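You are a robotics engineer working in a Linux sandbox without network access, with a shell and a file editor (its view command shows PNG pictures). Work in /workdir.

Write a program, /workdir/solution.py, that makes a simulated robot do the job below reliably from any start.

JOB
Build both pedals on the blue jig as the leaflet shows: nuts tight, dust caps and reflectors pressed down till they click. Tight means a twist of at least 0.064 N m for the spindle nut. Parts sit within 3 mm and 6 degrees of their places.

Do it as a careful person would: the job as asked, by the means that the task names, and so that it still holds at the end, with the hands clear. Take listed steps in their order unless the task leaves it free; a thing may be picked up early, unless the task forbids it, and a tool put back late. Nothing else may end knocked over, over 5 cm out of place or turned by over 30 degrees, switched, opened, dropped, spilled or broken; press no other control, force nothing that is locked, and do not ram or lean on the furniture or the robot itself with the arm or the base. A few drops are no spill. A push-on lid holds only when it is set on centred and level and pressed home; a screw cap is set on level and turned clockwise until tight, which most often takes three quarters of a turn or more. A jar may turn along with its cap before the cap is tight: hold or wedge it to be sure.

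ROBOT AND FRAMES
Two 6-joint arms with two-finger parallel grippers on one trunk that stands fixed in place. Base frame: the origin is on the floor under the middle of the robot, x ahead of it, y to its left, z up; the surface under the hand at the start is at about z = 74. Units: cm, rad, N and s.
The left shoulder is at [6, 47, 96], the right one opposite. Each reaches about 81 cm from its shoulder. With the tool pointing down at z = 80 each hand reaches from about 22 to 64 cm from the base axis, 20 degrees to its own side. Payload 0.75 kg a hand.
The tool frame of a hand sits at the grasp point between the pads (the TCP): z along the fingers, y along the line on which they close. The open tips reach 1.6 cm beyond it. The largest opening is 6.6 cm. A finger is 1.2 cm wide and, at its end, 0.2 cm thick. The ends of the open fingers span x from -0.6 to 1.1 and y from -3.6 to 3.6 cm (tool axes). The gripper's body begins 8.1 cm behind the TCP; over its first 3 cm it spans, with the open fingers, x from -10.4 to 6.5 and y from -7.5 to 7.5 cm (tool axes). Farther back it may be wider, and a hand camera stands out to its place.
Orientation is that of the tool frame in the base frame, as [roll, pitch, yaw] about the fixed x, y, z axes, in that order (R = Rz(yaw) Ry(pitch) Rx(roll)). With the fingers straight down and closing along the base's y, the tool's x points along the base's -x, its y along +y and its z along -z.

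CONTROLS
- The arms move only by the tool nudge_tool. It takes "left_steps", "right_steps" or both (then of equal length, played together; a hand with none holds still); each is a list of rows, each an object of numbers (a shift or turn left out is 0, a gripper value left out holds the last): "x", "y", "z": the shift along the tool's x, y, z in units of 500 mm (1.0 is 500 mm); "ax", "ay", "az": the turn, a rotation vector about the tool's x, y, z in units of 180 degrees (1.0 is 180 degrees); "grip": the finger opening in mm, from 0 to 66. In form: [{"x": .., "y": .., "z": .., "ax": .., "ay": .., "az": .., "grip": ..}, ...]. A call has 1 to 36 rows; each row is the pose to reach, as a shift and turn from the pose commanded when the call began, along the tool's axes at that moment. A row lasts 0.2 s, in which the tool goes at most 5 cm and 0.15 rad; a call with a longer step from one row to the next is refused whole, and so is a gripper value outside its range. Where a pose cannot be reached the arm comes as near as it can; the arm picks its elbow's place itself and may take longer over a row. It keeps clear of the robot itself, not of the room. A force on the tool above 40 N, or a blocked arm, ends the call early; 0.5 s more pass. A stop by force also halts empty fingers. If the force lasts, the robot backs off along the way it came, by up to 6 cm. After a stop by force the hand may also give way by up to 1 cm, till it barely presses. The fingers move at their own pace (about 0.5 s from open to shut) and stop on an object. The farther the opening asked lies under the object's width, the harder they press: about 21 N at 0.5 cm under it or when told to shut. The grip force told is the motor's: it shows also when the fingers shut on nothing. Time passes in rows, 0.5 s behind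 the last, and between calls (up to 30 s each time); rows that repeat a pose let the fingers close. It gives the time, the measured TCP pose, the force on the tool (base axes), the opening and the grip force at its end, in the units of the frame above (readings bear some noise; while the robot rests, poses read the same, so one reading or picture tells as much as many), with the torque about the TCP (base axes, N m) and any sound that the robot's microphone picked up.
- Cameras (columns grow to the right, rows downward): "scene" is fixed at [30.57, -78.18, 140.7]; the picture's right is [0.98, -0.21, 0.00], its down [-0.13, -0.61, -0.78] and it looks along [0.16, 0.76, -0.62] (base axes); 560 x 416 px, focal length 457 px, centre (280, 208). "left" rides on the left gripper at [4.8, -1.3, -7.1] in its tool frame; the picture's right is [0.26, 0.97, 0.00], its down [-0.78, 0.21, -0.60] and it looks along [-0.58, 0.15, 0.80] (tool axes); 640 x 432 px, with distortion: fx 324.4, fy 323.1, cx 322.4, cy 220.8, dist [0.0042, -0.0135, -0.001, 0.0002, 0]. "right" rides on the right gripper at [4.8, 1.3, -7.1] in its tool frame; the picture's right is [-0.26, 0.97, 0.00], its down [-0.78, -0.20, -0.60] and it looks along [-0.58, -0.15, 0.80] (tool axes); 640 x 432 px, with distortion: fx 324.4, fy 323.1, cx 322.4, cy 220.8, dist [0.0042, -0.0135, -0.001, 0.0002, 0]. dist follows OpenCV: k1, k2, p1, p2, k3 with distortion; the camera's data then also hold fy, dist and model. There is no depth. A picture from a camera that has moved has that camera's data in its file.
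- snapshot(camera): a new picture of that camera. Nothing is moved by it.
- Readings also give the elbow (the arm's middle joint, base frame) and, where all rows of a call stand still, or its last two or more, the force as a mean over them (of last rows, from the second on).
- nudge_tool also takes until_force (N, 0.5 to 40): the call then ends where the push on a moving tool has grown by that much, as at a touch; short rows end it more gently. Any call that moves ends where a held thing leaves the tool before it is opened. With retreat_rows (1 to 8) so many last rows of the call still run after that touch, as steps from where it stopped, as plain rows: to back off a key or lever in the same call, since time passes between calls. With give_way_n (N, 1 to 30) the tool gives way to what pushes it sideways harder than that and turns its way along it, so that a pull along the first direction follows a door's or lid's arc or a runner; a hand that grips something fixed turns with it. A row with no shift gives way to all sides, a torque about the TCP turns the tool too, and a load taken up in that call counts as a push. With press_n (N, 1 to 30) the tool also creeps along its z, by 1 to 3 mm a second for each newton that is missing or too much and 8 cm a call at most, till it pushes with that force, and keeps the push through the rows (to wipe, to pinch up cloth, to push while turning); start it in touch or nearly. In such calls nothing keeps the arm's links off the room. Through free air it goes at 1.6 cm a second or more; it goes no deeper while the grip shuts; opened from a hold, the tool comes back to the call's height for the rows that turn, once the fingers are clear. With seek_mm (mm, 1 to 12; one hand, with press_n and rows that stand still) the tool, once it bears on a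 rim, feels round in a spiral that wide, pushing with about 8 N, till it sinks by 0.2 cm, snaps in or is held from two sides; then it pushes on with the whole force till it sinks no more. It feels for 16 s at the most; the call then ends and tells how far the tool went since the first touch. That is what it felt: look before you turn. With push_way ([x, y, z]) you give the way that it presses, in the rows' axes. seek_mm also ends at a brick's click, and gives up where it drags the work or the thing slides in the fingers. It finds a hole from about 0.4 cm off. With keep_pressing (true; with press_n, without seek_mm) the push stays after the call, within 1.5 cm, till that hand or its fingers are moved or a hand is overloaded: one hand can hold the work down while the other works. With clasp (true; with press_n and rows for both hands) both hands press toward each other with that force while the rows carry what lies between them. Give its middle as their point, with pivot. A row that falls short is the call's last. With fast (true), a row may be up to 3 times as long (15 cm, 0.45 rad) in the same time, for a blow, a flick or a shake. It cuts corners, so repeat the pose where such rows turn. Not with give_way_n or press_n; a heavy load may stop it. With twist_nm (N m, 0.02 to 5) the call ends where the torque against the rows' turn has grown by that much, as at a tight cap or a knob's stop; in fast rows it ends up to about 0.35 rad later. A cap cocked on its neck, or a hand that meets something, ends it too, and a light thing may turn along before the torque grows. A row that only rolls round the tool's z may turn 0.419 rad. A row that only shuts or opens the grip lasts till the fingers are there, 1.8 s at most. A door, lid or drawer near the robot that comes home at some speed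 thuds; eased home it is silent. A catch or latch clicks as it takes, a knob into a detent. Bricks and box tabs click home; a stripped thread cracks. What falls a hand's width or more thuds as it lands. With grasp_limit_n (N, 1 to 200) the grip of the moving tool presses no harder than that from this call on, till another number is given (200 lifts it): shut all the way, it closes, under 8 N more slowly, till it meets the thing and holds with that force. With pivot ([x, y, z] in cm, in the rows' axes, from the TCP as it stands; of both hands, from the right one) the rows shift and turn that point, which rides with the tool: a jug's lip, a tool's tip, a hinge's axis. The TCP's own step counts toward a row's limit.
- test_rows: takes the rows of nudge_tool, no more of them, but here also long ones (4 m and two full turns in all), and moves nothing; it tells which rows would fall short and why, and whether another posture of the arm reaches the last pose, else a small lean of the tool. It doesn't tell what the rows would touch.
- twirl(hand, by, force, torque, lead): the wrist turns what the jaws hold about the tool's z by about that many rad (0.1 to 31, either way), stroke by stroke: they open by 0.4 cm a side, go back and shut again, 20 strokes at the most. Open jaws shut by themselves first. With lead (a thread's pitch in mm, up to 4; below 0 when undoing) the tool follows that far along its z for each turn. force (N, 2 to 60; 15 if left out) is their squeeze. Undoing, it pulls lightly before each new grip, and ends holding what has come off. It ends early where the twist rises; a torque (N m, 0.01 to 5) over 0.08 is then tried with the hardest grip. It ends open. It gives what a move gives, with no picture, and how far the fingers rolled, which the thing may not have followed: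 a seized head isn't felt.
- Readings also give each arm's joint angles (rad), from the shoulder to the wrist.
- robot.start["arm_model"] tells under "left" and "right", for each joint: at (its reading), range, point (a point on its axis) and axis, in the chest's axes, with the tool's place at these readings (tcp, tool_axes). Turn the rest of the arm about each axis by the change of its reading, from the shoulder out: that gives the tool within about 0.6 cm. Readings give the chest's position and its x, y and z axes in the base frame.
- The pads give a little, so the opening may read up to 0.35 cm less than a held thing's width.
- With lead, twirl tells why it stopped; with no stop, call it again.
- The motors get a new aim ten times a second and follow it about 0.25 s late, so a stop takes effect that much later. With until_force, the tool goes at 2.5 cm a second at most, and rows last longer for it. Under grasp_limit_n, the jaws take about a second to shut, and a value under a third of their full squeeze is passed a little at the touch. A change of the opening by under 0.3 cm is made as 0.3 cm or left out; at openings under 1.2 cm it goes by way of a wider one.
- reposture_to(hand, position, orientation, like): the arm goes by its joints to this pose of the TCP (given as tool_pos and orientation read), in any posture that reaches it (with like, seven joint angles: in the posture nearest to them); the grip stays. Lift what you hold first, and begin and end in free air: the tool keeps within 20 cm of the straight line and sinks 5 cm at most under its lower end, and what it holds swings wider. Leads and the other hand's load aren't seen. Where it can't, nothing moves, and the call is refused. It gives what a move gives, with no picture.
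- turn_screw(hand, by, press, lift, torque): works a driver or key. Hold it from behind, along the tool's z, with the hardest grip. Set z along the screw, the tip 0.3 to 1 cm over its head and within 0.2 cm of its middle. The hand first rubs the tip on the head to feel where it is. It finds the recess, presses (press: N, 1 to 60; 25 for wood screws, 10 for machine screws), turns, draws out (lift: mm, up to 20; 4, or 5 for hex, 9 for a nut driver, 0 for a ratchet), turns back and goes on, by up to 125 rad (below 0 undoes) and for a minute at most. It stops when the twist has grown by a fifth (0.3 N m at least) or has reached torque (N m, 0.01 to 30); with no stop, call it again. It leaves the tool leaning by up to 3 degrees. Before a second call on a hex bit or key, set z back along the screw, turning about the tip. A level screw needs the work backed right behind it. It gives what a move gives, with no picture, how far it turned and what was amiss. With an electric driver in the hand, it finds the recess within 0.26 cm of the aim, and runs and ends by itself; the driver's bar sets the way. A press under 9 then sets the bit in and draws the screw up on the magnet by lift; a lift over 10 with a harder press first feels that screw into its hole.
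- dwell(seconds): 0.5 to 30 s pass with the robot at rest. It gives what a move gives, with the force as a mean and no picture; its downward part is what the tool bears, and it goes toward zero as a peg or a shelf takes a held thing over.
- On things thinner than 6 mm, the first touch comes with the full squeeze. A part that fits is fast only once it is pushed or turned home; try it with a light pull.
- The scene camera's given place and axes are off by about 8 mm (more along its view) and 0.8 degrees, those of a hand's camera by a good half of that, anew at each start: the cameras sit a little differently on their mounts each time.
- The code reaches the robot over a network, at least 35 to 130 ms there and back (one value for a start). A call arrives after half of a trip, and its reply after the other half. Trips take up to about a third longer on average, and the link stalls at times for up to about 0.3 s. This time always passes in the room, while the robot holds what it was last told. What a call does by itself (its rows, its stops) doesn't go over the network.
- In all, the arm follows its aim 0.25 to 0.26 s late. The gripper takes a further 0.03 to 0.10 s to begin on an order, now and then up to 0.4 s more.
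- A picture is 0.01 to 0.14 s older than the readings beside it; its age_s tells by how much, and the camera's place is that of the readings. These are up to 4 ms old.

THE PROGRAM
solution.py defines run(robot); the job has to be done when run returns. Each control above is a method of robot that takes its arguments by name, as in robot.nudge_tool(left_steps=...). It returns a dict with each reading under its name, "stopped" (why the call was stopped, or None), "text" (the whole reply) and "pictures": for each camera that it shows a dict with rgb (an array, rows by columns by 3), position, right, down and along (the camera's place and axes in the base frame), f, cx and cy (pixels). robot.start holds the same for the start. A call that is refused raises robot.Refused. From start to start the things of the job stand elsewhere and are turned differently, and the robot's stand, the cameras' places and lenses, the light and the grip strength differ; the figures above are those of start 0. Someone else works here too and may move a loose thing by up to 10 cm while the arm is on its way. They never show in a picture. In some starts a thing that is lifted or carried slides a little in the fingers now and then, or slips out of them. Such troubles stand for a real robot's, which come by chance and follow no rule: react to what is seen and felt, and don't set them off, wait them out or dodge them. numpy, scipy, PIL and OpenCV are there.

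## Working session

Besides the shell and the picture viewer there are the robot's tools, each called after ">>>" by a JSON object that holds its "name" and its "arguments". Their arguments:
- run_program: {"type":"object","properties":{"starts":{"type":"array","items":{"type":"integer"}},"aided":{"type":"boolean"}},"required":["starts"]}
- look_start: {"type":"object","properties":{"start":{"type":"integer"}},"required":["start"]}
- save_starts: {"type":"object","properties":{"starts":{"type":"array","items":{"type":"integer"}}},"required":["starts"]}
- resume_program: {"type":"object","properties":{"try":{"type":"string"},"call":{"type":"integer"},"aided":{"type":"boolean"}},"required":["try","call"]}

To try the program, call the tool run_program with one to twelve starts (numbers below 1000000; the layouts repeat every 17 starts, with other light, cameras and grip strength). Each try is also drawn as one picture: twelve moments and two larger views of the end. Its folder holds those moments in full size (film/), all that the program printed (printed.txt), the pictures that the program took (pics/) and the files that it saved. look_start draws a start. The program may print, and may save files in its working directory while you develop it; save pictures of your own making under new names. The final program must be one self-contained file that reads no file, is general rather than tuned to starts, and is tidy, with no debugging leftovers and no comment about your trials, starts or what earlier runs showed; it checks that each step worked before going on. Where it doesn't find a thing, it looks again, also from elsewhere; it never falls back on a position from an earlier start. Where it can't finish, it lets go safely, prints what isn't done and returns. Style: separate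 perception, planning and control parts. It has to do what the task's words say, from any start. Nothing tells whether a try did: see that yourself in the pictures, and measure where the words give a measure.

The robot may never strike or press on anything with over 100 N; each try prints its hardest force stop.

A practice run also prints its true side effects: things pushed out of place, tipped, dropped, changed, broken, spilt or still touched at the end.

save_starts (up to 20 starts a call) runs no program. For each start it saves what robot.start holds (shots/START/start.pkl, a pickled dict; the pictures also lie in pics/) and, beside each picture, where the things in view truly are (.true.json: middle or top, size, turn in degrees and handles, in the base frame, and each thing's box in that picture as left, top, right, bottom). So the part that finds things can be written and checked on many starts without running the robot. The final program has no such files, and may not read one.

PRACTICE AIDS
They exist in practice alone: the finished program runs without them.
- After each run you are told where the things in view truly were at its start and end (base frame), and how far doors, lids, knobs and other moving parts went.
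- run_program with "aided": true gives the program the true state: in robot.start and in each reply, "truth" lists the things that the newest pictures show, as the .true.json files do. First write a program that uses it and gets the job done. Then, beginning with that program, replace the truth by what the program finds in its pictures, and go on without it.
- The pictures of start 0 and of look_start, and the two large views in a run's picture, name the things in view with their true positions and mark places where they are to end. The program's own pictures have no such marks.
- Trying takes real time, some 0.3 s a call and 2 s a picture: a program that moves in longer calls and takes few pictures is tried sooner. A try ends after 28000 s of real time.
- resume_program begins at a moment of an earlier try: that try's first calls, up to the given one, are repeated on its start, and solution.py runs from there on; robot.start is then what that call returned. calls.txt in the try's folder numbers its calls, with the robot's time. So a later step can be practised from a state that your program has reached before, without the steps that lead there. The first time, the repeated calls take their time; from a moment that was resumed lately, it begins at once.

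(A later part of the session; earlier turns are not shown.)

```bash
            body.local = now @ pose(axes=rz(by))
            if by == 0 or costs.get(0, np.inf) > 5:
                with contextlib.suppress(Mishap):
                    costs[by] = self.planner.plan(place, direct=True).cost + (by != 0) * (3 + abs(by))
        body.local = now
        if costs and min(costs, key=costs.get):
            self.turn(place.pedal, place.pedal.yaw + min(costs, key=costs.get), 2 * math.pi, 7 * DEG)

    def turn(self, pedal, yaw, period=math.pi, tolerance=2.5 * DEG):
        """Pushes a body round until it has a yaw."""
        for _ in range(10):
            by = wrap(yaw - pedal.yaw, period)
            if abs(by) < tolerance:
                return
            by /= math.ceil(abs(by) / (65 * DEG))
            hand, end, axes = self.planner.sweep(pedal.body, by)
            self.use(hand).sweep(pedal.body, by, end, axes)
        raise Mishap('the body does not turn as it should')

    def press(self, place):
        """Presses a cap or a reflector home."""
        part, pedal = place.part, place.pedal
        length = math.atan2(part.pose[1, 1], part.pose[0, 1])
        hand, axes = self.planner.fingertips(apply(part.pose, (part.shape.points[:, 2].max() + 0.4) * EZ), 0.02, 0, (0,),
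                                             lambda azimuth: abs(place.end) * (wrap(azimuth - length, math.pi) / 0.4) ** 2, [part])
        if not self.use(hand).press(part, axes, pedal.seat.position):
            raise Mishap(f'the {part.name} does not click')
        part.local[2, 3] = REFLECTOR_HOME if place.end else CAP_HOME

    def straighten(self, pedal):
        """Sees that a body is in line with the jig."""
        pedal.body.loosen(spread(0, [0, 0, 4]))
        self.view_of(pedal.body.centre, 20)
        self.turn(pedal, self.IN_LINE)

    def work(self):
        for worker in self.workers.values():
            self.attempt(worker.park)
        if not self.places and not self.attempt(self.explore):
            return
        for k, place in enumerate(self.places):
            if not place.done and all(one.done or one.end for one in self.places[:k] if one.pedal is place.pedal):
                self.attempt(self.build, place)
                self.attempt(self.empty_hands)
        self.crooked = [pedal for pedal in self.scene.pedals.values() if pedal.body and not self.attempt(self.straighten, pedal)]

    def empty_hands(self):
        for worker in self.workers.values():
            if worker.load:
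                worker.set_down(self.planner.parking(worker.load))

    def finish(self):
        """Lets go, takes the hands clear and tells what is not done."""
        self.attempt(self.empty_hands)
        for worker in self.workers.values():
            self.attempt(worker.park)
        undone = [str(place) for place in self.places if not place.done] if self.places else ['the whole job']
        undone += ['bringing a body in line with the jig'] * len(self.crooked)
        print('Not done: ' + ', '.join(undone) + '.' if undone else 'Both pedals are built.')


def run(robot):
    job = Job(robot)
    try:
        job.work()
    finally:
        job.finish()
E
python - <<'E'
def sub(f,a,b,n=1):
    s=open(f).read(); assert a in s,(f,a); open(f,'w').write(s.replace(a,b,n))
sub('/workdir/src/p9_skills.py','''class Worker:''','''STROKE = 48 * DEG
NUT_SQUEEZE = 20
TIGHT = 0.07


class Worker:''')
sub('/workdir/src/p7_plan.py','''    def grasp_pose(self''','''    def parking(self, part):
        """The pose on the table in which a held part is set down most easily."""
        rests = self._rests(part)
        tools = np.reshape(rests, (-1, 4, 4)) @ inverse(part.local)
        costs = (np.arccos(np.clip(-tools[:, 2, 2], -1, 1)) / 0.7) ** 4
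        return rests[self.choose([raised(tools, 0.5), raised(tools, LIFT)], costs, part.grasp.opening, [part.holder])[2]]

    def grasp_pose(self''')
E
cat > dev/rec.py <<'E'


# ---- development only ----
import pickle, time, sys, types, os, traceback
np.set_printoptions(suppress=True, precision=2, linewidth=200)
LOG = open('log.txt', 'a', buffering=1)
def say(*a): print('#%d' % REC.count, *a, file=LOG)
class Recorder:
    def __init__(s, robot, first=0): s.r, s.start, s.Refused, s.count, s.clock, s.calls = robot, robot.start, robot.Refused, first, 0, open('calls.pkl', 'wb')
    def __getattr__(s, name):
        if name.startswith('__'): raise AttributeError(name)
        def call(**kw):
            out = getattr(s.r, name)(**kw); s.count += 1; s.clock = out.get('clock', s.clock); s.last = out
            slim = dict(out, pictures={k: {a: b for a, b in p.items() if a != 'rgb'} for k, p in out.get('pictures', {}).items()}); slim.pop('text', None)
            pickle.dump((s.count, name, kw, slim), s.calls); s.calls.flush()
            if out.get('stopped'): say('STOP', out['stopped'])
            for k in out:
                if 'hear' in k or 'reach' in k: say(k, out[k])
            return out
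        return call
class _P(pickle.Pickler):
    def persistent_id(s, o):
        if isinstance(o, Recorder): return 'robot'
        if isinstance(o, type) and globals().get(o.__name__) is o and o.__name__ not in ('ConvexHull', 'Rotation'): return 'class ' + o.__name__
        for k, v in SHAPES.items():
            if o is v: return 'shape ' + k
def checkpoint(job):
    os.makedirs('ck', exist_ok=True)
    with open('ck/%d.pkl' % REC.count, 'wb') as f: _P(f).dump(job)
def restore(path, robot):
    class U(pickle.Unpickler):
        def persistent_load(s, k): return robot if k == 'robot' else globals()[k[6:]] if k.startswith('class') else SHAPES[k[6:]]
    return U(open(path, 'rb')).load()
def draw(view):
    os.makedirs('v', exist_ok=True); zero = view.belief.zero()
    cv2.imwrite('v/%d.jpg' % view.number, view.rgb[..., ::-1], [cv2.IMWRITE_JPEG_QUALITY, 96])
    pts = [view._motion(o, zero)[0] for o in view.outlines([t for t in view.things if t.name != 'tray' or 1], zero, 4.0)]
    np.save('v/%d.npy' % view.number, np.vstack(pts).astype(np.float32) if pts else np.zeros((0, 2)))
def hook(cls, name, before=None, after=None):
    inner = cls.__dict__[name]; static = isinstance(inner, staticmethod); inner = getattr(cls, name)
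    def f(*a, **k):
        if before: before(*a, **k)
        r = inner(*a, **k)
        if after: after(r, *a, **k)
        return r
    setattr(cls, name, staticmethod(f) if static else f)
def att(T): return 'az %.0f lean %.0f at %s' % (math.atan2(T[1, 2], T[0, 2]) / DEG, math.atan2(-T[2, 0], -T[2, 2]) / DEG, T[:3, 3].round(1))
def where(p): return '%s %s %s tilt %.0f yaw %.0f' % (p.name, p.state, p.centre.round(1), angle_between(p.axis, EZ) / DEG, math.atan2(p.pose[1, 0], p.pose[0, 0]) / DEG)
def instrument():
    def numbered(r, scene, hand): r.number = REC.count; r.notes = []
    hook(Scene, 'view', after=numbered)
    hook(View, 'fit', after=lambda r, v, things, *a: hasattr(v, 'notes') and v.count and v.notes.append('%s %.2f/%d' % (things[0].name[:5], r, v.count)))
    hook(View, 'track', after=lambda r, v, t, *a: say('  track %s %.2f/%d' % (t.name, r, v.count), (t.local[:3, 3], turn_vector(t.local[:3, :3]) / DEG) if t.parent and t.state == 'held' else where(t)) or (t.state != 'held' and draw(v)))
    hook(Worker, 'look', after=lambda v, w, *a: (say('  look', w.hand.name, *v.notes), draw(v)))
    hook(Scene, 'spot', after=lambda r, s, p, views, *a: (say('spot', r, where(p), views[-1].notes[-1:]), [draw(v.recall(s.things)) for v in views]))
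    hook(Planner, 'plan', after=lambda l, s, place, direct=False: direct or say('plan %.1f' % l.cost, l.hand.name, 'final' if l.final else 'REST', 'pt', l.grasp.point, 'skew %.0f' % (l.grasp.skew / DEG), att(place.part.pose @ l.grasp.tool), '->', att(l.target @ l.grasp.tool)))
    hook(Worker, '_feel', after=lambda r, w, place: say(' feel', r[0][:2] * 10, 'h %.2f' % r[1], 'F', w.hand.force))
    hook(Worker, '_sink', after=lambda r, w, place, *a: say(' sunk to %.2f' % w._offset(place)[1], 'F', w.hand.force))
    hook(Worker, 'settle', after=lambda r, w, T, pt, *a: say('  settled', (apply(w.hand.tool.pose, pt) - apply(T, pt)) * 10, 'F', w.hand.force))
    hook(Arm, 'grip', after=lambda r, a, o, *x, **k: say('  grip', o, 'gap', a.hand.gap, 'N', a.hand.squeeze, 'Fz', a.hand.force[2], 'tz', a.hand.torque[2]))
    hook(Arm, 'push', after=lambda r, a, T, pt, way, fs: say(' push', max(fs), r, (apply(a.hand.tool.pose, pt) - apply(T, pt)) * 10, 'F', a.hand.force, 'gap', a.hand.gap))
    hook(Arm, 'follow', after=lambda r, a, path, **k: len(path) == 3 and k.get('rest') == 0 and 1.1 < a.hand.gap < 1.6 and say('  turn gap', a.hand.gap, 'tz', a.hand.torque[2], 'F', a.hand.force))
    for n in ('inspect', 'pick', 'insert', 'set_down', 'press', 'sweep', 'tighten'): hook(Worker, n, before=lambda w, *a, n=n: say(n.upper(), w.hand.name))
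    hook(Worker, 'sweep', after=lambda r, w, body, by, *a: say('swept by %.0f' % (by / DEG), where(body)))
    hook(Job, 'find', before=lambda j, p, *a: say('FIND', where(p)))
    hook(Job, 'build', before=lambda j, place: (say('== BUILD', place, 't=%.0f cpu=%.0f' % (REC.clock, time.process_time())), checkpoint(j)))
    hook(Job, 'explore', after=lambda r, j: (say('jig', j.scene.jig.position, 'leaflet', j.scene.leaflet.position), checkpoint(j)))
    def mishap(s, *a): Exception.__init__(s, *a); say('MISHAP', *a)
    Mishap.__init__ = mishap
class Halt(Exception): pass
def run(robot):
    global REC
    REC = Recorder(robot); instrument(); path = globals().get('RESUME')
    if path: REC.count = int(os.path.basename(path)[:-4])
    job = restore(path, REC) if path else Job(REC)
    if 'prepare' in globals(): prepare(job)
    try: job.work()
    except Halt: pass
    except Exception: say(traceback.format_exc()); print(traceback.format_exc()[-600:])
    say('END t=%.0f cpu=%.0f' % (REC.clock, time.process_time())); checkpoint(job); job.finish()
E
cat > dev/only_survey.py <<'E'
def prepare(job):
    def stop(*a): raise Halt
    hook(Job, 'build', before=stop)
E
cat > dev/vs.py <<'E'
"""vs.py RUN cols scale name[:x,y,w,h] ...   (crop in picture px; 'r' prefix = no overlay)"""
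import sys, cv2, numpy as np, glob, os
if os.path.exists('/workdir/tmp/a.png'): os.remove('/workdir/tmp/a.png')
run = sorted(glob.glob(f'/workdir/runs/{sys.argv[1]}' + ('' if 'start' in sys.argv[1] else '*')))[-1]; cols, sc = int(sys.argv[2]), float(sys.argv[3]); ims = []; crop = None
names = sys.argv[4:] or sorted((os.path.basename(f)[:-4] for f in glob.glob(run + '/v/*.jpg')), key=int)
for a in names:
    n, *c = a.split(':'); crop = list(map(int, c[0].split(','))) if c and c[0] else None if c else crop
    im = cv2.imread(f"{run}/v/{n.lstrip('r')}.jpg"); im = ((im / 255.) ** .72 * 255).astype(np.uint8); x, y, w, h = crop or (0, 0, 640, 432)
    im = cv2.resize(im[y:y + h, x:x + w], None, fx=sc, fy=sc, interpolation=cv2.INTER_CUBIC if sc > 1 else cv2.INTER_AREA)
    if n[0] != 'r':
        for p in np.load(f'{run}/v/{n}.npy'): cv2.circle(im, tuple((((p - [x, y] + .5) * sc - .5) * 16).astype(int).tolist()), 10 if sc > 1 else 6, (0, 255, 255), -1, cv2.LINE_AA, 4)
    cv2.putText(im, n, (3, 13), 0, .45, (0, 0, 255), 1, 16); ims.append(im)
h, w = max(i.shape[0] for i in ims), max(i.shape[1] for i in ims)
W = np.zeros((h * ((len(ims) + cols - 1) // cols), w * cols, 3), np.uint8)
for j, im in enumerate(ims): W[j // cols * h:j // cols * h + im.shape[0], j % cols * w:j % cols * w + im.shape[1]] = im
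cv2.imwrite('/workdir/tmp/a.png', W)
E
cat > dev/fake.py <<'E'
"""a kinematic stand-in for the robot, to catch plain bugs offline"""
import sys, os, pickle, glob, time
os.makedirs('/workdir/tmp/fake', exist_ok=True); os.chdir('/workdir/tmp/fake')
exec(compile(open('/workdir/solution.py').read(), 'solution.py', 'exec'))
class Fake:
    class Refused(Exception): pass
    def __init__(s, n):
        s.start = pickle.load(open(f'/workdir/shots/{n}/start.pkl', 'rb')); s.state = dict(s.start); s.cmd = {}
        for h in ('left', 'right'): s.cmd[h] = pose(s.start[h + '_tool_pos'], Rotation.from_euler('xyz', s.start[h + '_orientation']).as_matrix())
        s.mount = {h: inverse(s.cmd[h]) @ camera_pose(s.start['pictures'][h]) for h in s.cmd}; s.t = 0
    def nudge_tool(s, **k):
        h = 'left' if 'left_steps' in k else 'right'; r = k[h + '_steps'][-1]; s.t += .5 + .2 * len(k[h + '_steps'])
        T = s.cmd[h] = s.cmd[h] @ pose(50 * np.array([r[a] for a in 'xyz']), turn(math.pi * np.array([r['a' + a] for a in 'xyz'])))
        s.state.update({h + '_tool_pos': T[:3, 3], h + '_orientation': Rotation.from_matrix(T[:3, :3]).as_euler('xyz'), 'stopped': None, 'clock': s.t})
        if 'grip' in r: s.state[h + '_finger_gap'] = r['grip'] / 10
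        return dict(s.state)
    def snapshot(s, camera):
        C = s.cmd[camera] @ s.mount[camera]; p = dict(s.start['pictures'][camera], position=C[:3, 3], right=C[:3, 0], down=C[:3, 1], along=C[:3, 2])
        return dict(s.state, pictures={camera: p})
if __name__ == '__main__':
    REC = Recorder(Fake(int(sys.argv[1]))); job = Job(REC); t = time.time()
    hook(Scene, 'view', after=lambda v, s, h: print(att(h.tool.pose), 'cam', v.camera.position, v.camera.axis, h.joints, REC.clock))
    for w in job.workers.values(): w.park()
    job.survey(); job.survey(); print(time.time() - t)
E
./mk.sh dev/only_survey.py; python dev/fake.py 7
```

```text
az -70 lean -35 at [45.9 45.9 97.5] cam [ 47.27  46.57 106.65] [-0.13 -0.03 -0.99] [-0.26  0.12  1.84  0.66  1.21  1.38] 8.900000000000002
az -95 lean -35 at [44.7 23.  97.5] cam [ 46.3   23.06 106.68] [-0.13  0.02 -0.99] [0.31 0.25 1.65 0.65 1.17 1.53] 11.000000000000002
az -83 lean -36 at [43.7  3.6 97.7] cam [ 45.22   4.14 106.86] [-0.14 -0.02 -0.99] [0.72 0.47 1.31 0.5  0.94 2.18] 12.900000000000002
az -59 lean -52 at [61.4 10.9 97. ] cam [ 61.37  14.22 105.71] [ 0.02 -0.31 -0.95] [0.44 0.66 1.13 0.76 0.69 2.1 ] 14.800000000000002
az -46 lean -45 at [62.8 29.5 98.9] cam [ 62.75  31.85 107.89] [ 0.01 -0.2  -0.98] [0.15 0.46 1.36 0.65 0.78 2.11] 16.700000000000003
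az -23 lean -36 at [64.1 49.2 97.5] cam [ 64.45  50.83 106.64] [-0.06 -0.13 -0.99] [-0.14  0.46  1.33  0.42  0.85  2.38] 18.6
az 70 lean -35 at [ 46.  -45.9  97.5] cam [ 46.82 -46.16 105.62] [-0.14  0.03 -0.99] [-0.26  0.12  1.83  0.66  1.21  1.38] 24.0
az 95 lean -35 at [ 44.8 -23.   97.5] cam [ 45.71 -22.86 105.64] [-0.14 -0.02 -0.99] [0.31 0.25 1.65 0.65 1.17 1.53] 26.1
az 83 lean -36 at [43.8 -3.6 97.7] cam [ 44.69  -3.81 105.83] [-0.14  0.02 -0.99] [0.72 0.47 1.31 0.5  0.94 2.18] 28.0
az 59 lean -52 at [ 61.5 -11.   97. ] cam [ 61.15 -13.46 104.79] [ 0.01  0.31 -0.95] [0.44 0.67 1.12 0.76 0.69 2.1 ] 29.9
az 46 lean -45 at [ 62.9 -29.6  98.9] cam [ 62.62 -31.16 106.9 ] [ 0.    0.2  -0.98] [0.15 0.46 1.35 0.65 0.78 2.11] 31.799999999999997
az 23 lean -36 at [ 64.1 -49.3  97.5] cam [ 64.47 -50.2  105.61] [-0.06  0.14 -0.99] [-0.14  0.46  1.33  0.42  0.85  2.38] 33.699999999999996
az -81 lean -11 at [46.8 35.5 95.1] cam [ 48.75  32.18 103.52] [-0.19  0.39 -0.9 ] [0.19 0.22 1.67 0.2  1.2  1.8 ] 38.699999999999996
az -82 lean -11 at [45.6 14.4 95.2] cam [ 47.62  11.16 103.64] [-0.19  0.39 -0.9 ] [0.63 0.47 1.28 0.15 1.26 2.27] 40.8
az -83 lean -28 at [43.9  0.5 97.2] cam [ 45.66  -0.26 106.26] [-0.16  0.12 -0.98] [0.79 0.63 1.   0.32 1.14 2.39] 42.5
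az -48 lean -44 at [62.   8.4 97.4] cam [ 62.14  10.73 106.36] [-0.02 -0.2  -0.98] [0.55 0.74 0.9  0.28 0.78 2.73] 44.6
az -46 lean -37 at [64.9 27.1 99. ] cam [ 65.76  28.48 108.1 ] [-0.09 -0.1  -0.99] [0.22 0.61 1.04 0.41 0.99 2.38] 46.5
az -35 lean -27 at [67.2 46.8 97.1] cam [ 68.93  47.55 106.13] [-0.2  -0.03 -0.98] [-0.09  0.7   0.88  0.33  1.21  2.36] 48.4
az 83 lean -51 at [ 45.2 -51.4  96.4] cam [ 45.89 -53.68 104.19] [-0.12  0.27 -0.95] [-0.49  0.33  1.7   0.81  1.54  0.98] 53.8
az 83 lean -51 at [ 44.  -30.2  97. ] cam [ 44.61 -32.48 104.78] [-0.11  0.28 -0.95] [0.04 0.15 1.96 1.02 1.13 1.2 ] 55.9
az 96 lean -51 at [44.3 -9.3 96.6] cam [ 45.53 -11.45 104.35] [-0.18  0.25 -0.95] [0.51 0.43 1.54 1.   1.01 1.48] 58.0
az 59 lean -52 at [ 61.4 -11.   96.8] cam [ 61.1  -13.42 104.54] [ 0.01  0.31 -0.95] [0.44 0.67 1.12 0.76 0.69 2.11] 59.9
az 71 lean -51 at [ 63.8 -31.8  96.6] cam [ 64.   -34.24 104.37] [-0.06  0.3  -0.95] [0.01 0.68 1.11 0.92 1.18 1.59] 62.0
az 59 lean -51 at [ 62.2 -53.   97.7] cam [ 61.77 -55.34 105.52] [ 0.02  0.29 -0.96] [-0.38  0.63  1.16  0.92  1.31  1.46] 64.1
3.0800490379333496
```

```bash
cd /workdir && wc -l src/*.py dev/*.py && cat src/p0_head.py src/p1_shape.py src/p2_things.py
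```

```text
    88 src/p0_head.py
   117 src/p1_shape.py
   102 src/p2_things.py
   116 src/p3_filter.py
   259 src/p4_view.py
   136 src/p5_hand.py
   276 src/p6_scene.py
   397 src/p7_plan.py
   111 src/p8_arm.py
   326 src/p9_skills.py
   203 src/pa_job.py
    21 dev/an1.py
    13 dev/an2.py
    10 dev/an3.py
    30 dev/an4.py
    16 dev/an5.py
    15 dev/an6.py
    12 dev/an7.py
    18 dev/an8.py
    17 dev/an9.py
    86 dev/base0.py
    73 dev/e0.py
    27 dev/e1.py
    19 dev/e2.py
    31 dev/e3.py
    45 dev/e4.py
    97 dev/e5.py
    13 dev/e6.py
    19 dev/e7.py
    23 dev/f1.py
    26 dev/f10.py
    20 dev/f2.py
    24 dev/f3.py
    16 dev/f4.py
    29 dev/f5.py
    24 dev/f6.py
    28 dev/f7.py
    28 dev/f8.py
    16 dev/f9.py
    24 dev/fake.py
    73 dev/geo.py
    19 dev/gm.py
    21 dev/jigpos.py
    26 dev/k1.py
    18 dev/k2.py
     6 dev/k3.py
     7 dev/k4.py
    18 dev/k5.py
    14 dev/k6.py
    30 dev/lib.py
     3 dev/only_survey.py
    80 dev/rec.py
     6 dev/rp.py
    15 dev/s0.py
    15 dev/sheet.py
    14 dev/t1.py
    25 dev/t2.py
    13 dev/t3.py
    19 dev/t4.py
    15 dev/t5.py
    16 dev/vs.py
    41 dev/x2.py
    32 dev/x3.py
    26 dev/x4.py
    24 dev/x5.py
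    33 dev/x6.py
    40 dev/x7.py
    22 dev/x8.py
    38 dev/x9.py
    16 dev/zoom.py
  3676 total
"""Builds two platform pedals on the blue jig, in the order of the leaflet.

Perception fits solid models of the things to the edges in the pictures and keeps their poses,
with the errors of arms and cameras, in one Kalman filter. Planning picks grasps that the arms
reach without touching anything else. Control brings the soft arms to those poses.
Lengths are in cm, angles in rad, forces in N.
"""
import collections
import contextlib
import functools
import itertools
import math

import cv2
import numpy as np
from scipy.spatial import ConvexHull
from scipy.spatial.transform import Rotation

# ======================================================================================
# Geometry
# ======================================================================================

DEG = math.pi / 180
EX, EY, EZ = np.eye(3)


def turn(vector):
    """The rotation matrix of a rotation vector."""
    return cv2.Rodrigues(np.asarray(vector, float))[0]


def turn_vector(matrix):
    return Rotation.from_matrix(matrix).as_rotvec()


def rx(angle):
    return turn(EX * angle)


def ry(angle):
    return turn(EY * angle)


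def rz(angle):
    return turn(EZ * angle)


def pose(position=(0, 0, 0), axes=None):
    result = np.eye(4)
    result[:3, 3] = position
    if axes is not None:
        result[:3, :3] = axes
    return result


def inverse(frame):
    return pose(-frame[:3, :3].T @ frame[:3, 3], frame[:3, :3].T)


def apply(frame, points):
    return np.asarray(points, float) @ frame[:3, :3].T + frame[:3, 3]


def shifted(frame, shift):
    return pose(frame[:3, 3] + shift, frame[:3, :3])


def skew(v):
    return np.array([[0, -v[2], v[1]], [v[2], 0, -v[0]], [-v[1], v[0], 0]])


def unit(v):
    return v / np.maximum(np.linalg.norm(v, axis=-1, keepdims=True), 1e-12)


def wrap(angle, period=2 * math.pi):
    return (angle + period / 2) % period - period / 2


def angle_between(a, b):
    return math.acos(np.clip(unit(a) @ unit(b), -1, 1))


def twist_about(point, axes=np.eye(3)):
    """Maps a shift of a point and a turn about it, both along axes, to a twist about the origin."""
    return np.block([[axes, skew(point) @ axes], [np.zeros((3, 3)), axes]])


# ======================================================================================
# Perception: solid models
# ======================================================================================

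COLOURS = dict(
    table=(135, 148, 158), wood=(205, 160, 105), jig=(35, 85, 150), socket=(10, 30, 70),
    plate=(62, 56, 55), screw=(205, 198, 190), green=(40, 115, 55), bore=(18, 58, 28),
    orange=(215, 120, 25), black=(42, 40, 40), finger=(44, 40, 38), steel=(165, 158, 150),
    white=(212, 200, 182), blue=(55, 80, 150), red=(190, 55, 50), brass=(185, 140, 30),
    nut=(112, 107, 104), hollow=(4, 4, 4), shiny=(170, 165, 160))
COLOUR_ID = {name: k for k, name in enumerate(COLOURS)}
CREASED = [COLOUR_ID['green'], COLOUR_ID['jig']]


def colour_features(rgb):
    """Log brightness and two log colour ratios: their steps hardly depend on the light."""
    mix = np.array([[0.2, 0.2, 0.2], [0.71, -0.71, 0], [0.41, 0.41, -0.82]], np.float32)
    return np.log(np.asarray(rgb, np.float32) + 35) @ mix.T


NOMINAL = colour_features(list(COLOURS.values()))


def box(x, y, z, colour):
    """A solid from its three ranges; a single number stands for a range about zero."""
    ranges = [r if np.ndim(r) else (-r, r) for r in (x, y, z)]
    return np.array(list(itertools.product(*ranges)), float), colour


def cylinder(radius, z, colour, at=(0, 0), sides=24):
    """An upright cylinder, or with two radii a cone."""
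    angles = (np.arange(sides) + 0.5) * 2 * math.pi / sides
    rims = [np.column_stack([at[0] + r * np.cos(angles), at[1] + r * np.sin(angles), np.full(sides, h)])
            for r, h in zip(np.broadcast_to(radius, 2), z)]
    return np.vstack(rims), colour


class Shape:
    """A rigid thing made of coloured convex solids. Only the first `outlined` of them give edges.
    With a bore, 'through' or 'blind', the last solid is a hole along z."""

    def __init__(self, solids, outlined=None, bore=None):
        self.bore = bore
        self.solids = [points for points, _ in solids]
        self.points = np.vstack([points for points, _ in solids])
        self.colours = np.array([COLOUR_ID[colour] for _, colour in solids])
        self.centres = np.array([(p.min(0) + p.max(0)) / 2 for p, _ in solids])
        self.radii = np.array([np.linalg.norm(p - c, axis=1).max() for (p, _), c in zip(solids, self.centres)])
        self.planes, ends, sides, owners, first = [], [], [], [], 0
        for k, (points, _) in enumerate(solids):
            hull = ConvexHull(points)
            self.planes.append(np.unique(hull.equations.round(6), axis=0))
            for f, corner in np.ndindex(hull.neighbors.shape):
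                g = hull.neighbors[f, corner]
                normals = hull.equations[[f, g], :3]
                if f < g and normals[0] @ normals[1] < 0.9999 and (outlined is None or k < outlined):
                    ends.append(first + np.delete(hull.simplices[f], corner))
                    sides.append(normals)
                    owners.append(k - bool(bore and k == len(solids) - 1))
            first += len(points)
        self.ends = np.array(ends, int).reshape(-1, 2)
        self.sides = np.array(sides).reshape(-1, 2, 3)
        self.owners = np.array(owners, int)
        self.sharp = np.sum(self.sides[:, 0] * self.sides[:, 1], axis=1) < 0.7
        self.middle = (self.points.min(0) + self.points.max(0)) / 2
        self.radius = np.linalg.norm(self.points - self.middle, axis=1).max()

    def visible_edges(self, eye):
        """The outlines and sharp edges that face the eye."""
        facing = np.einsum('ijk,ik->ij', self.sides, eye - self.points[self.ends[:, 0]]) > 0
        return np.flatnonzero((facing[:, 0] != facing[:, 1]) | (self.sharp & facing.all(1)))

    def cast(self, eye, rays):
        """Distance, solid and face where each unit ray from the eye first hits."""
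        depth, solid, face = np.full(len(rays), np.inf), np.zeros(len(rays), int), np.zeros(len(rays), int)
        offsets = self.centres - eye
        along = rays @ offsets.T
        near = (np.sum(offsets ** 2, axis=1) - along ** 2 < self.radii ** 2) & (along > -self.radii)
        for k in np.flatnonzero(near.any(0)):
            which, planes = np.flatnonzero(near[:, k]), self.planes[k]
            slope = rays[which] @ planes[:, :3].T
            slope[slope == 0] = 1e-12
            reach = -(planes[:, :3] @ eye + planes[:, 3]) / slope
            entries, exits = np.where(slope < 0, reach, -np.inf), np.where(slope > 0, reach, np.inf)
            entry = entries.max(1)
            hit = (entry < exits.min(1)) & (entry > 0) & (entry < depth[which])
            if self.bore and k == len(self.planes) - 1:
                passing = hit & (np.abs(planes[exits.argmin(1), 2]) > 0.9)
                depth[which[passing & (self.bore == 'through')]] = np.inf
                hit &= ~passing
            depth[which[hit]], solid[which[hit]], face[which[hit]] = entry[hit], k, entries.argmax(1)[hit]
        return depth, solid, face

    def distance(self, points, limit=3.0):
        """How far each point lies outside the shape: a lower bound, good up to limit."""
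        result = np.full(len(points), limit)
        near = np.linalg.norm(points[:, None] - self.centres, axis=2) < self.radii + limit
        for k in np.flatnonzero(near.any(0)):
            which, planes = near[:, k], self.planes[k]
            outside = (points[which] @ planes[:, :3].T + planes[:, 3]).max(1)
            result[which] = np.minimum(result[which], outside)
        return result

    def surface(self, spacing):
        """Points all over the solids, about a spacing apart, with all their corners."""
        steps = [np.linspace(0, 1, math.ceil(4 * radius / spacing) + 1) for radius in self.radii]
        points = np.vstack([np.array([(u, v, 1 - u - v) for u in step for v in step if u + v < 1.001]) @ solid[face]
                            for solid, step in zip(self.solids, steps) for face in ConvexHull(solid).simplices])
        return np.vstack([self.points, points[np.unique(np.round(points / spacing), axis=0, return_index=True)[1]]])


def ring_shape(height, bore, *bands, sides=24):
    """A flat ring whose faces show (radius, colour) bands from the outside in."""
    solids = [cylinder(r, (-0.003 * k, height + 0.003 * k), c, sides=sides) for k, (r, c) in enumerate(bands)]
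    return Shape(solids + [cylinder(bore, (-0.012, height + 0.012), 'shiny')], bore='through')


TABLE = 74.0
TRAY_HEIGHT = 1.4
JIG_TOP = 3.1
SOCKET_Y = 6.8
SOCKET_FLOOR = 1.2
PEG_HEIGHT = 0.9
SPINDLE_LENGTH = 12.6
BODY_HEIGHT = 8.8
FRAME_TOP = 8.31
CHANNEL_X = 4.3
REFLECTOR_LENGTH = 6.2
REFLECTOR_HOME = 2.4
CAP_HOME = 11.1
NUT_HOME = 11.67
NUT_PITCH = 0.125
CAP_HEIGHT = 2.0
FINGER_TIP = 1.6

# Where the left tray holds its parts, from the middle of its row of rings; the right one mirrors it.
TRAY_PLACES = {'spindle': (15.2, -8.7, 0), 'seal': (0, -8.7, PEG_HEIGHT), 'inner bearing': (0, -2.9, PEG_HEIGHT),
               'outer bearing': (0, 2.9, PEG_HEIGHT), 'washer': (0, 8.7, PEG_HEIGHT), 'nut': (7.2, -8.7, PEG_HEIGHT),
               'reflector 1': (7.2, 3.1, 0), 'reflector 2': (7.2, 8.9, 0)}


def tray_shape(side):
    solids = [box((-3.47, 19.42), (-12.34 * side, 12.56 * side), (-TRAY_HEIGHT, 0), 'wood'),
              cylinder(1.7, (0, 0.37), 'white', (15.26, 4.32 * side)),
              cylinder(0.5, (0, 2.4), 'white', (15.26, 4.32 * side), 8)]
    for name, (x, y, z) in TRAY_PLACES.items():
        y *= side
        if z:
            solids.append(cylinder(0.6, (0, z - 0.01), 'steel', (x, y), 8))
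        else:
            half_x, half_y, top = (1.3, 1.4, 1.5) if name == 'spindle' else (1.1, 0.7, 1.4)
            solids.append(box((x - half_x, x + half_x), (y - half_y, y + half_y), (0, top), 'wood'))
    return Shape(solids, outlined=2)


def jig_shape():
    solids = [box(3.59, 10.81, (0, 0.5), 'plate'), box(1.83, 9.2, (0.5, JIG_TOP), 'jig')]
    for end in (-1, 1):
        solids.append(box(0.77, (end * SOCKET_Y - 0.89, end * SOCKET_Y + 0.89), (1, JIG_TOP + 0.003), 'socket'))
        solids += [cylinder(0.44, (0.1, 0.56), 'screw', (x, end * 10.01), 12) for x in (-2.81, 2.81)]
    return Shape(solids)


def leaflet_shape():
    """The leaning card, from the middle of its foot."""
    corners = [(x + back, y, z) for x, z in ((0, 0), (15, 26)) for y in (-21.2, 21.2) for back in (0, 0.4)]
    return Shape([(np.array(corners, float), 'white')])


def body_shape():
    """The pedal body, with its barrel along z and its channels at the ends of x."""
    solids = [cylinder(1.28, (0, 1.55), 'green'), cylinder((1.28, 0.91), (1.55, 2.6), 'green'),
              cylinder(0.91, (2.6, 6.4), 'green'), cylinder((0.91, 1.03), (6.4, 7.25), 'green'),
              cylinder(1.03, (7.25, BODY_HEIGHT), 'green'), cylinder(0.87, (8.3, BODY_HEIGHT + 0.003), 'bore')]
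    for end in (-1, 1):
        for x, y, z in (((1.03, 4), 0.99, (7.48, FRAME_TOP)), ((1.03, 4), 0.99, (0.69, 1.47)),
                        ((0.9, 3.5), 0.28, (4.11, 4.87)), ((3.45, 4), 0.99, (1.47, 7.48)),
                        ((4, 4.75), 0.75, (1.45, 2)), ((4, 4.75), (0.75, 0.99), (1.45, FRAME_TOP)),
                        ((4, 4.75), (-0.75, -0.99), (1.45, FRAME_TOP)), ((4.6, 4.75), (0.56, 0.75), (2, FRAME_TOP)),
                        ((4.6, 4.75), (-0.56, -0.75), (2, FRAME_TOP))):
            solids.append(box(end * np.array(x), y, z, 'green'))
    return Shape(solids)


def finger_shape(side):
    """One finger in the tool's axes, with the gap shut; its wedge gives edges and its root only hides."""
    wedge = [(x, y, FINGER_TIP) for x in (-0.17, 0.82) for y in (0, 0.18)]
    wedge += [(-1.79, 0.44, -3), (-1.79, 2.18, -3), (1.32, 0.44, -3), (1.74, 2.18, -3)]
    root = [(-1.6, 0.42, -2.4), (1.6, 0.42, -2.4), (-1.6, 2.0, -2.4), (1.7, 2.1, -2.4), (2.6, 0.5, -3.2),
            (2.7, 2.9, -3.2), (0, 3.4, -4), (2.7, 0.8, -8), (2.7, 3.6, -8), (-3.4, 0.8, -8), (-3.4, 3.6, -8)]
    return Shape([(np.array(points) * [1, side, 1], 'finger') for points in (wedge, root)], outlined=1)


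SHAPES = {
    'spindle': Shape([cylinder(0.69, (0, 1.2), 'shiny'), box(0.7, 0.8, (1.2, 2.05), 'nut'), cylinder(1.05, (2.05, 2.35), 'shiny'),
                      cylinder(0.59, (2.35, 3.3), 'shiny'), cylinder((0.59, 0.36), (3.3, 10), 'shiny'),
                      cylinder(0.36, (10, 11.4), 'shiny'), cylinder(0.36, (11.4, SPINDLE_LENGTH), 'steel')]),
    'seal': ring_shape(0.3, 0.6, (1.08, 'black')),
    'inner bearing': ring_shape(0.5, 0.6, (1.07, 'steel'), (0.93, 'blue'), (0.73, 'steel')),
    'outer bearing': ring_shape(0.5, 0.39, (0.81, 'steel'), (0.67, 'red'), (0.52, 'steel')),
    'washer': ring_shape(0.2, 0.4, (0.8, 'brass')),
    'nut': ring_shape(0.6, 0.43, (0.74, 'nut'), sides=6),
    'cap': Shape([cylinder(1.25, (0, 1.75), 'black'), cylinder((1.25, 1.03), (1.75, CAP_HEIGHT), 'black'),
                  cylinder(1.03, (-0.003, 1.8), 'hollow')], outlined=2, bore='blind'),
    'reflector': Shape([box(0.21, 0.64, (0, 5.6), 'orange'), box(0.22, 0.66, (5.6, REFLECTOR_LENGTH), 'black')]),
    'body': body_shape()}

# The least turn about z, in degrees, after which a part looks the same; the others are round.
PERIODS = {'spindle': 180, 'nut': 60, 'reflector': 180, 'body': 180}

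# How a part may rest on a level top: its axes, and the height of its origin.
RESTS = {kind: {'upright': (np.eye(3), 0.0)} for kind in SHAPES}
RESTS['spindle'] = {'lying': (ry(93.7 * DEG), 1.18)}
RESTS['nut']['lying'] = ry(90 * DEG), 0.64
RESTS['cap'].update(lying=(ry(90 * DEG), 1.25), inverted=(ry(180 * DEG), CAP_HEIGHT))
RESTS['reflector'] = {'lying': (ry(90 * DEG), 0.22), 'on edge': (ry(90 * DEG) @ rz(90 * DEG), 0.66)}
RESTS['body']['lying'] = ry(91 * DEG) @ rz(90 * DEG), 1.28
```

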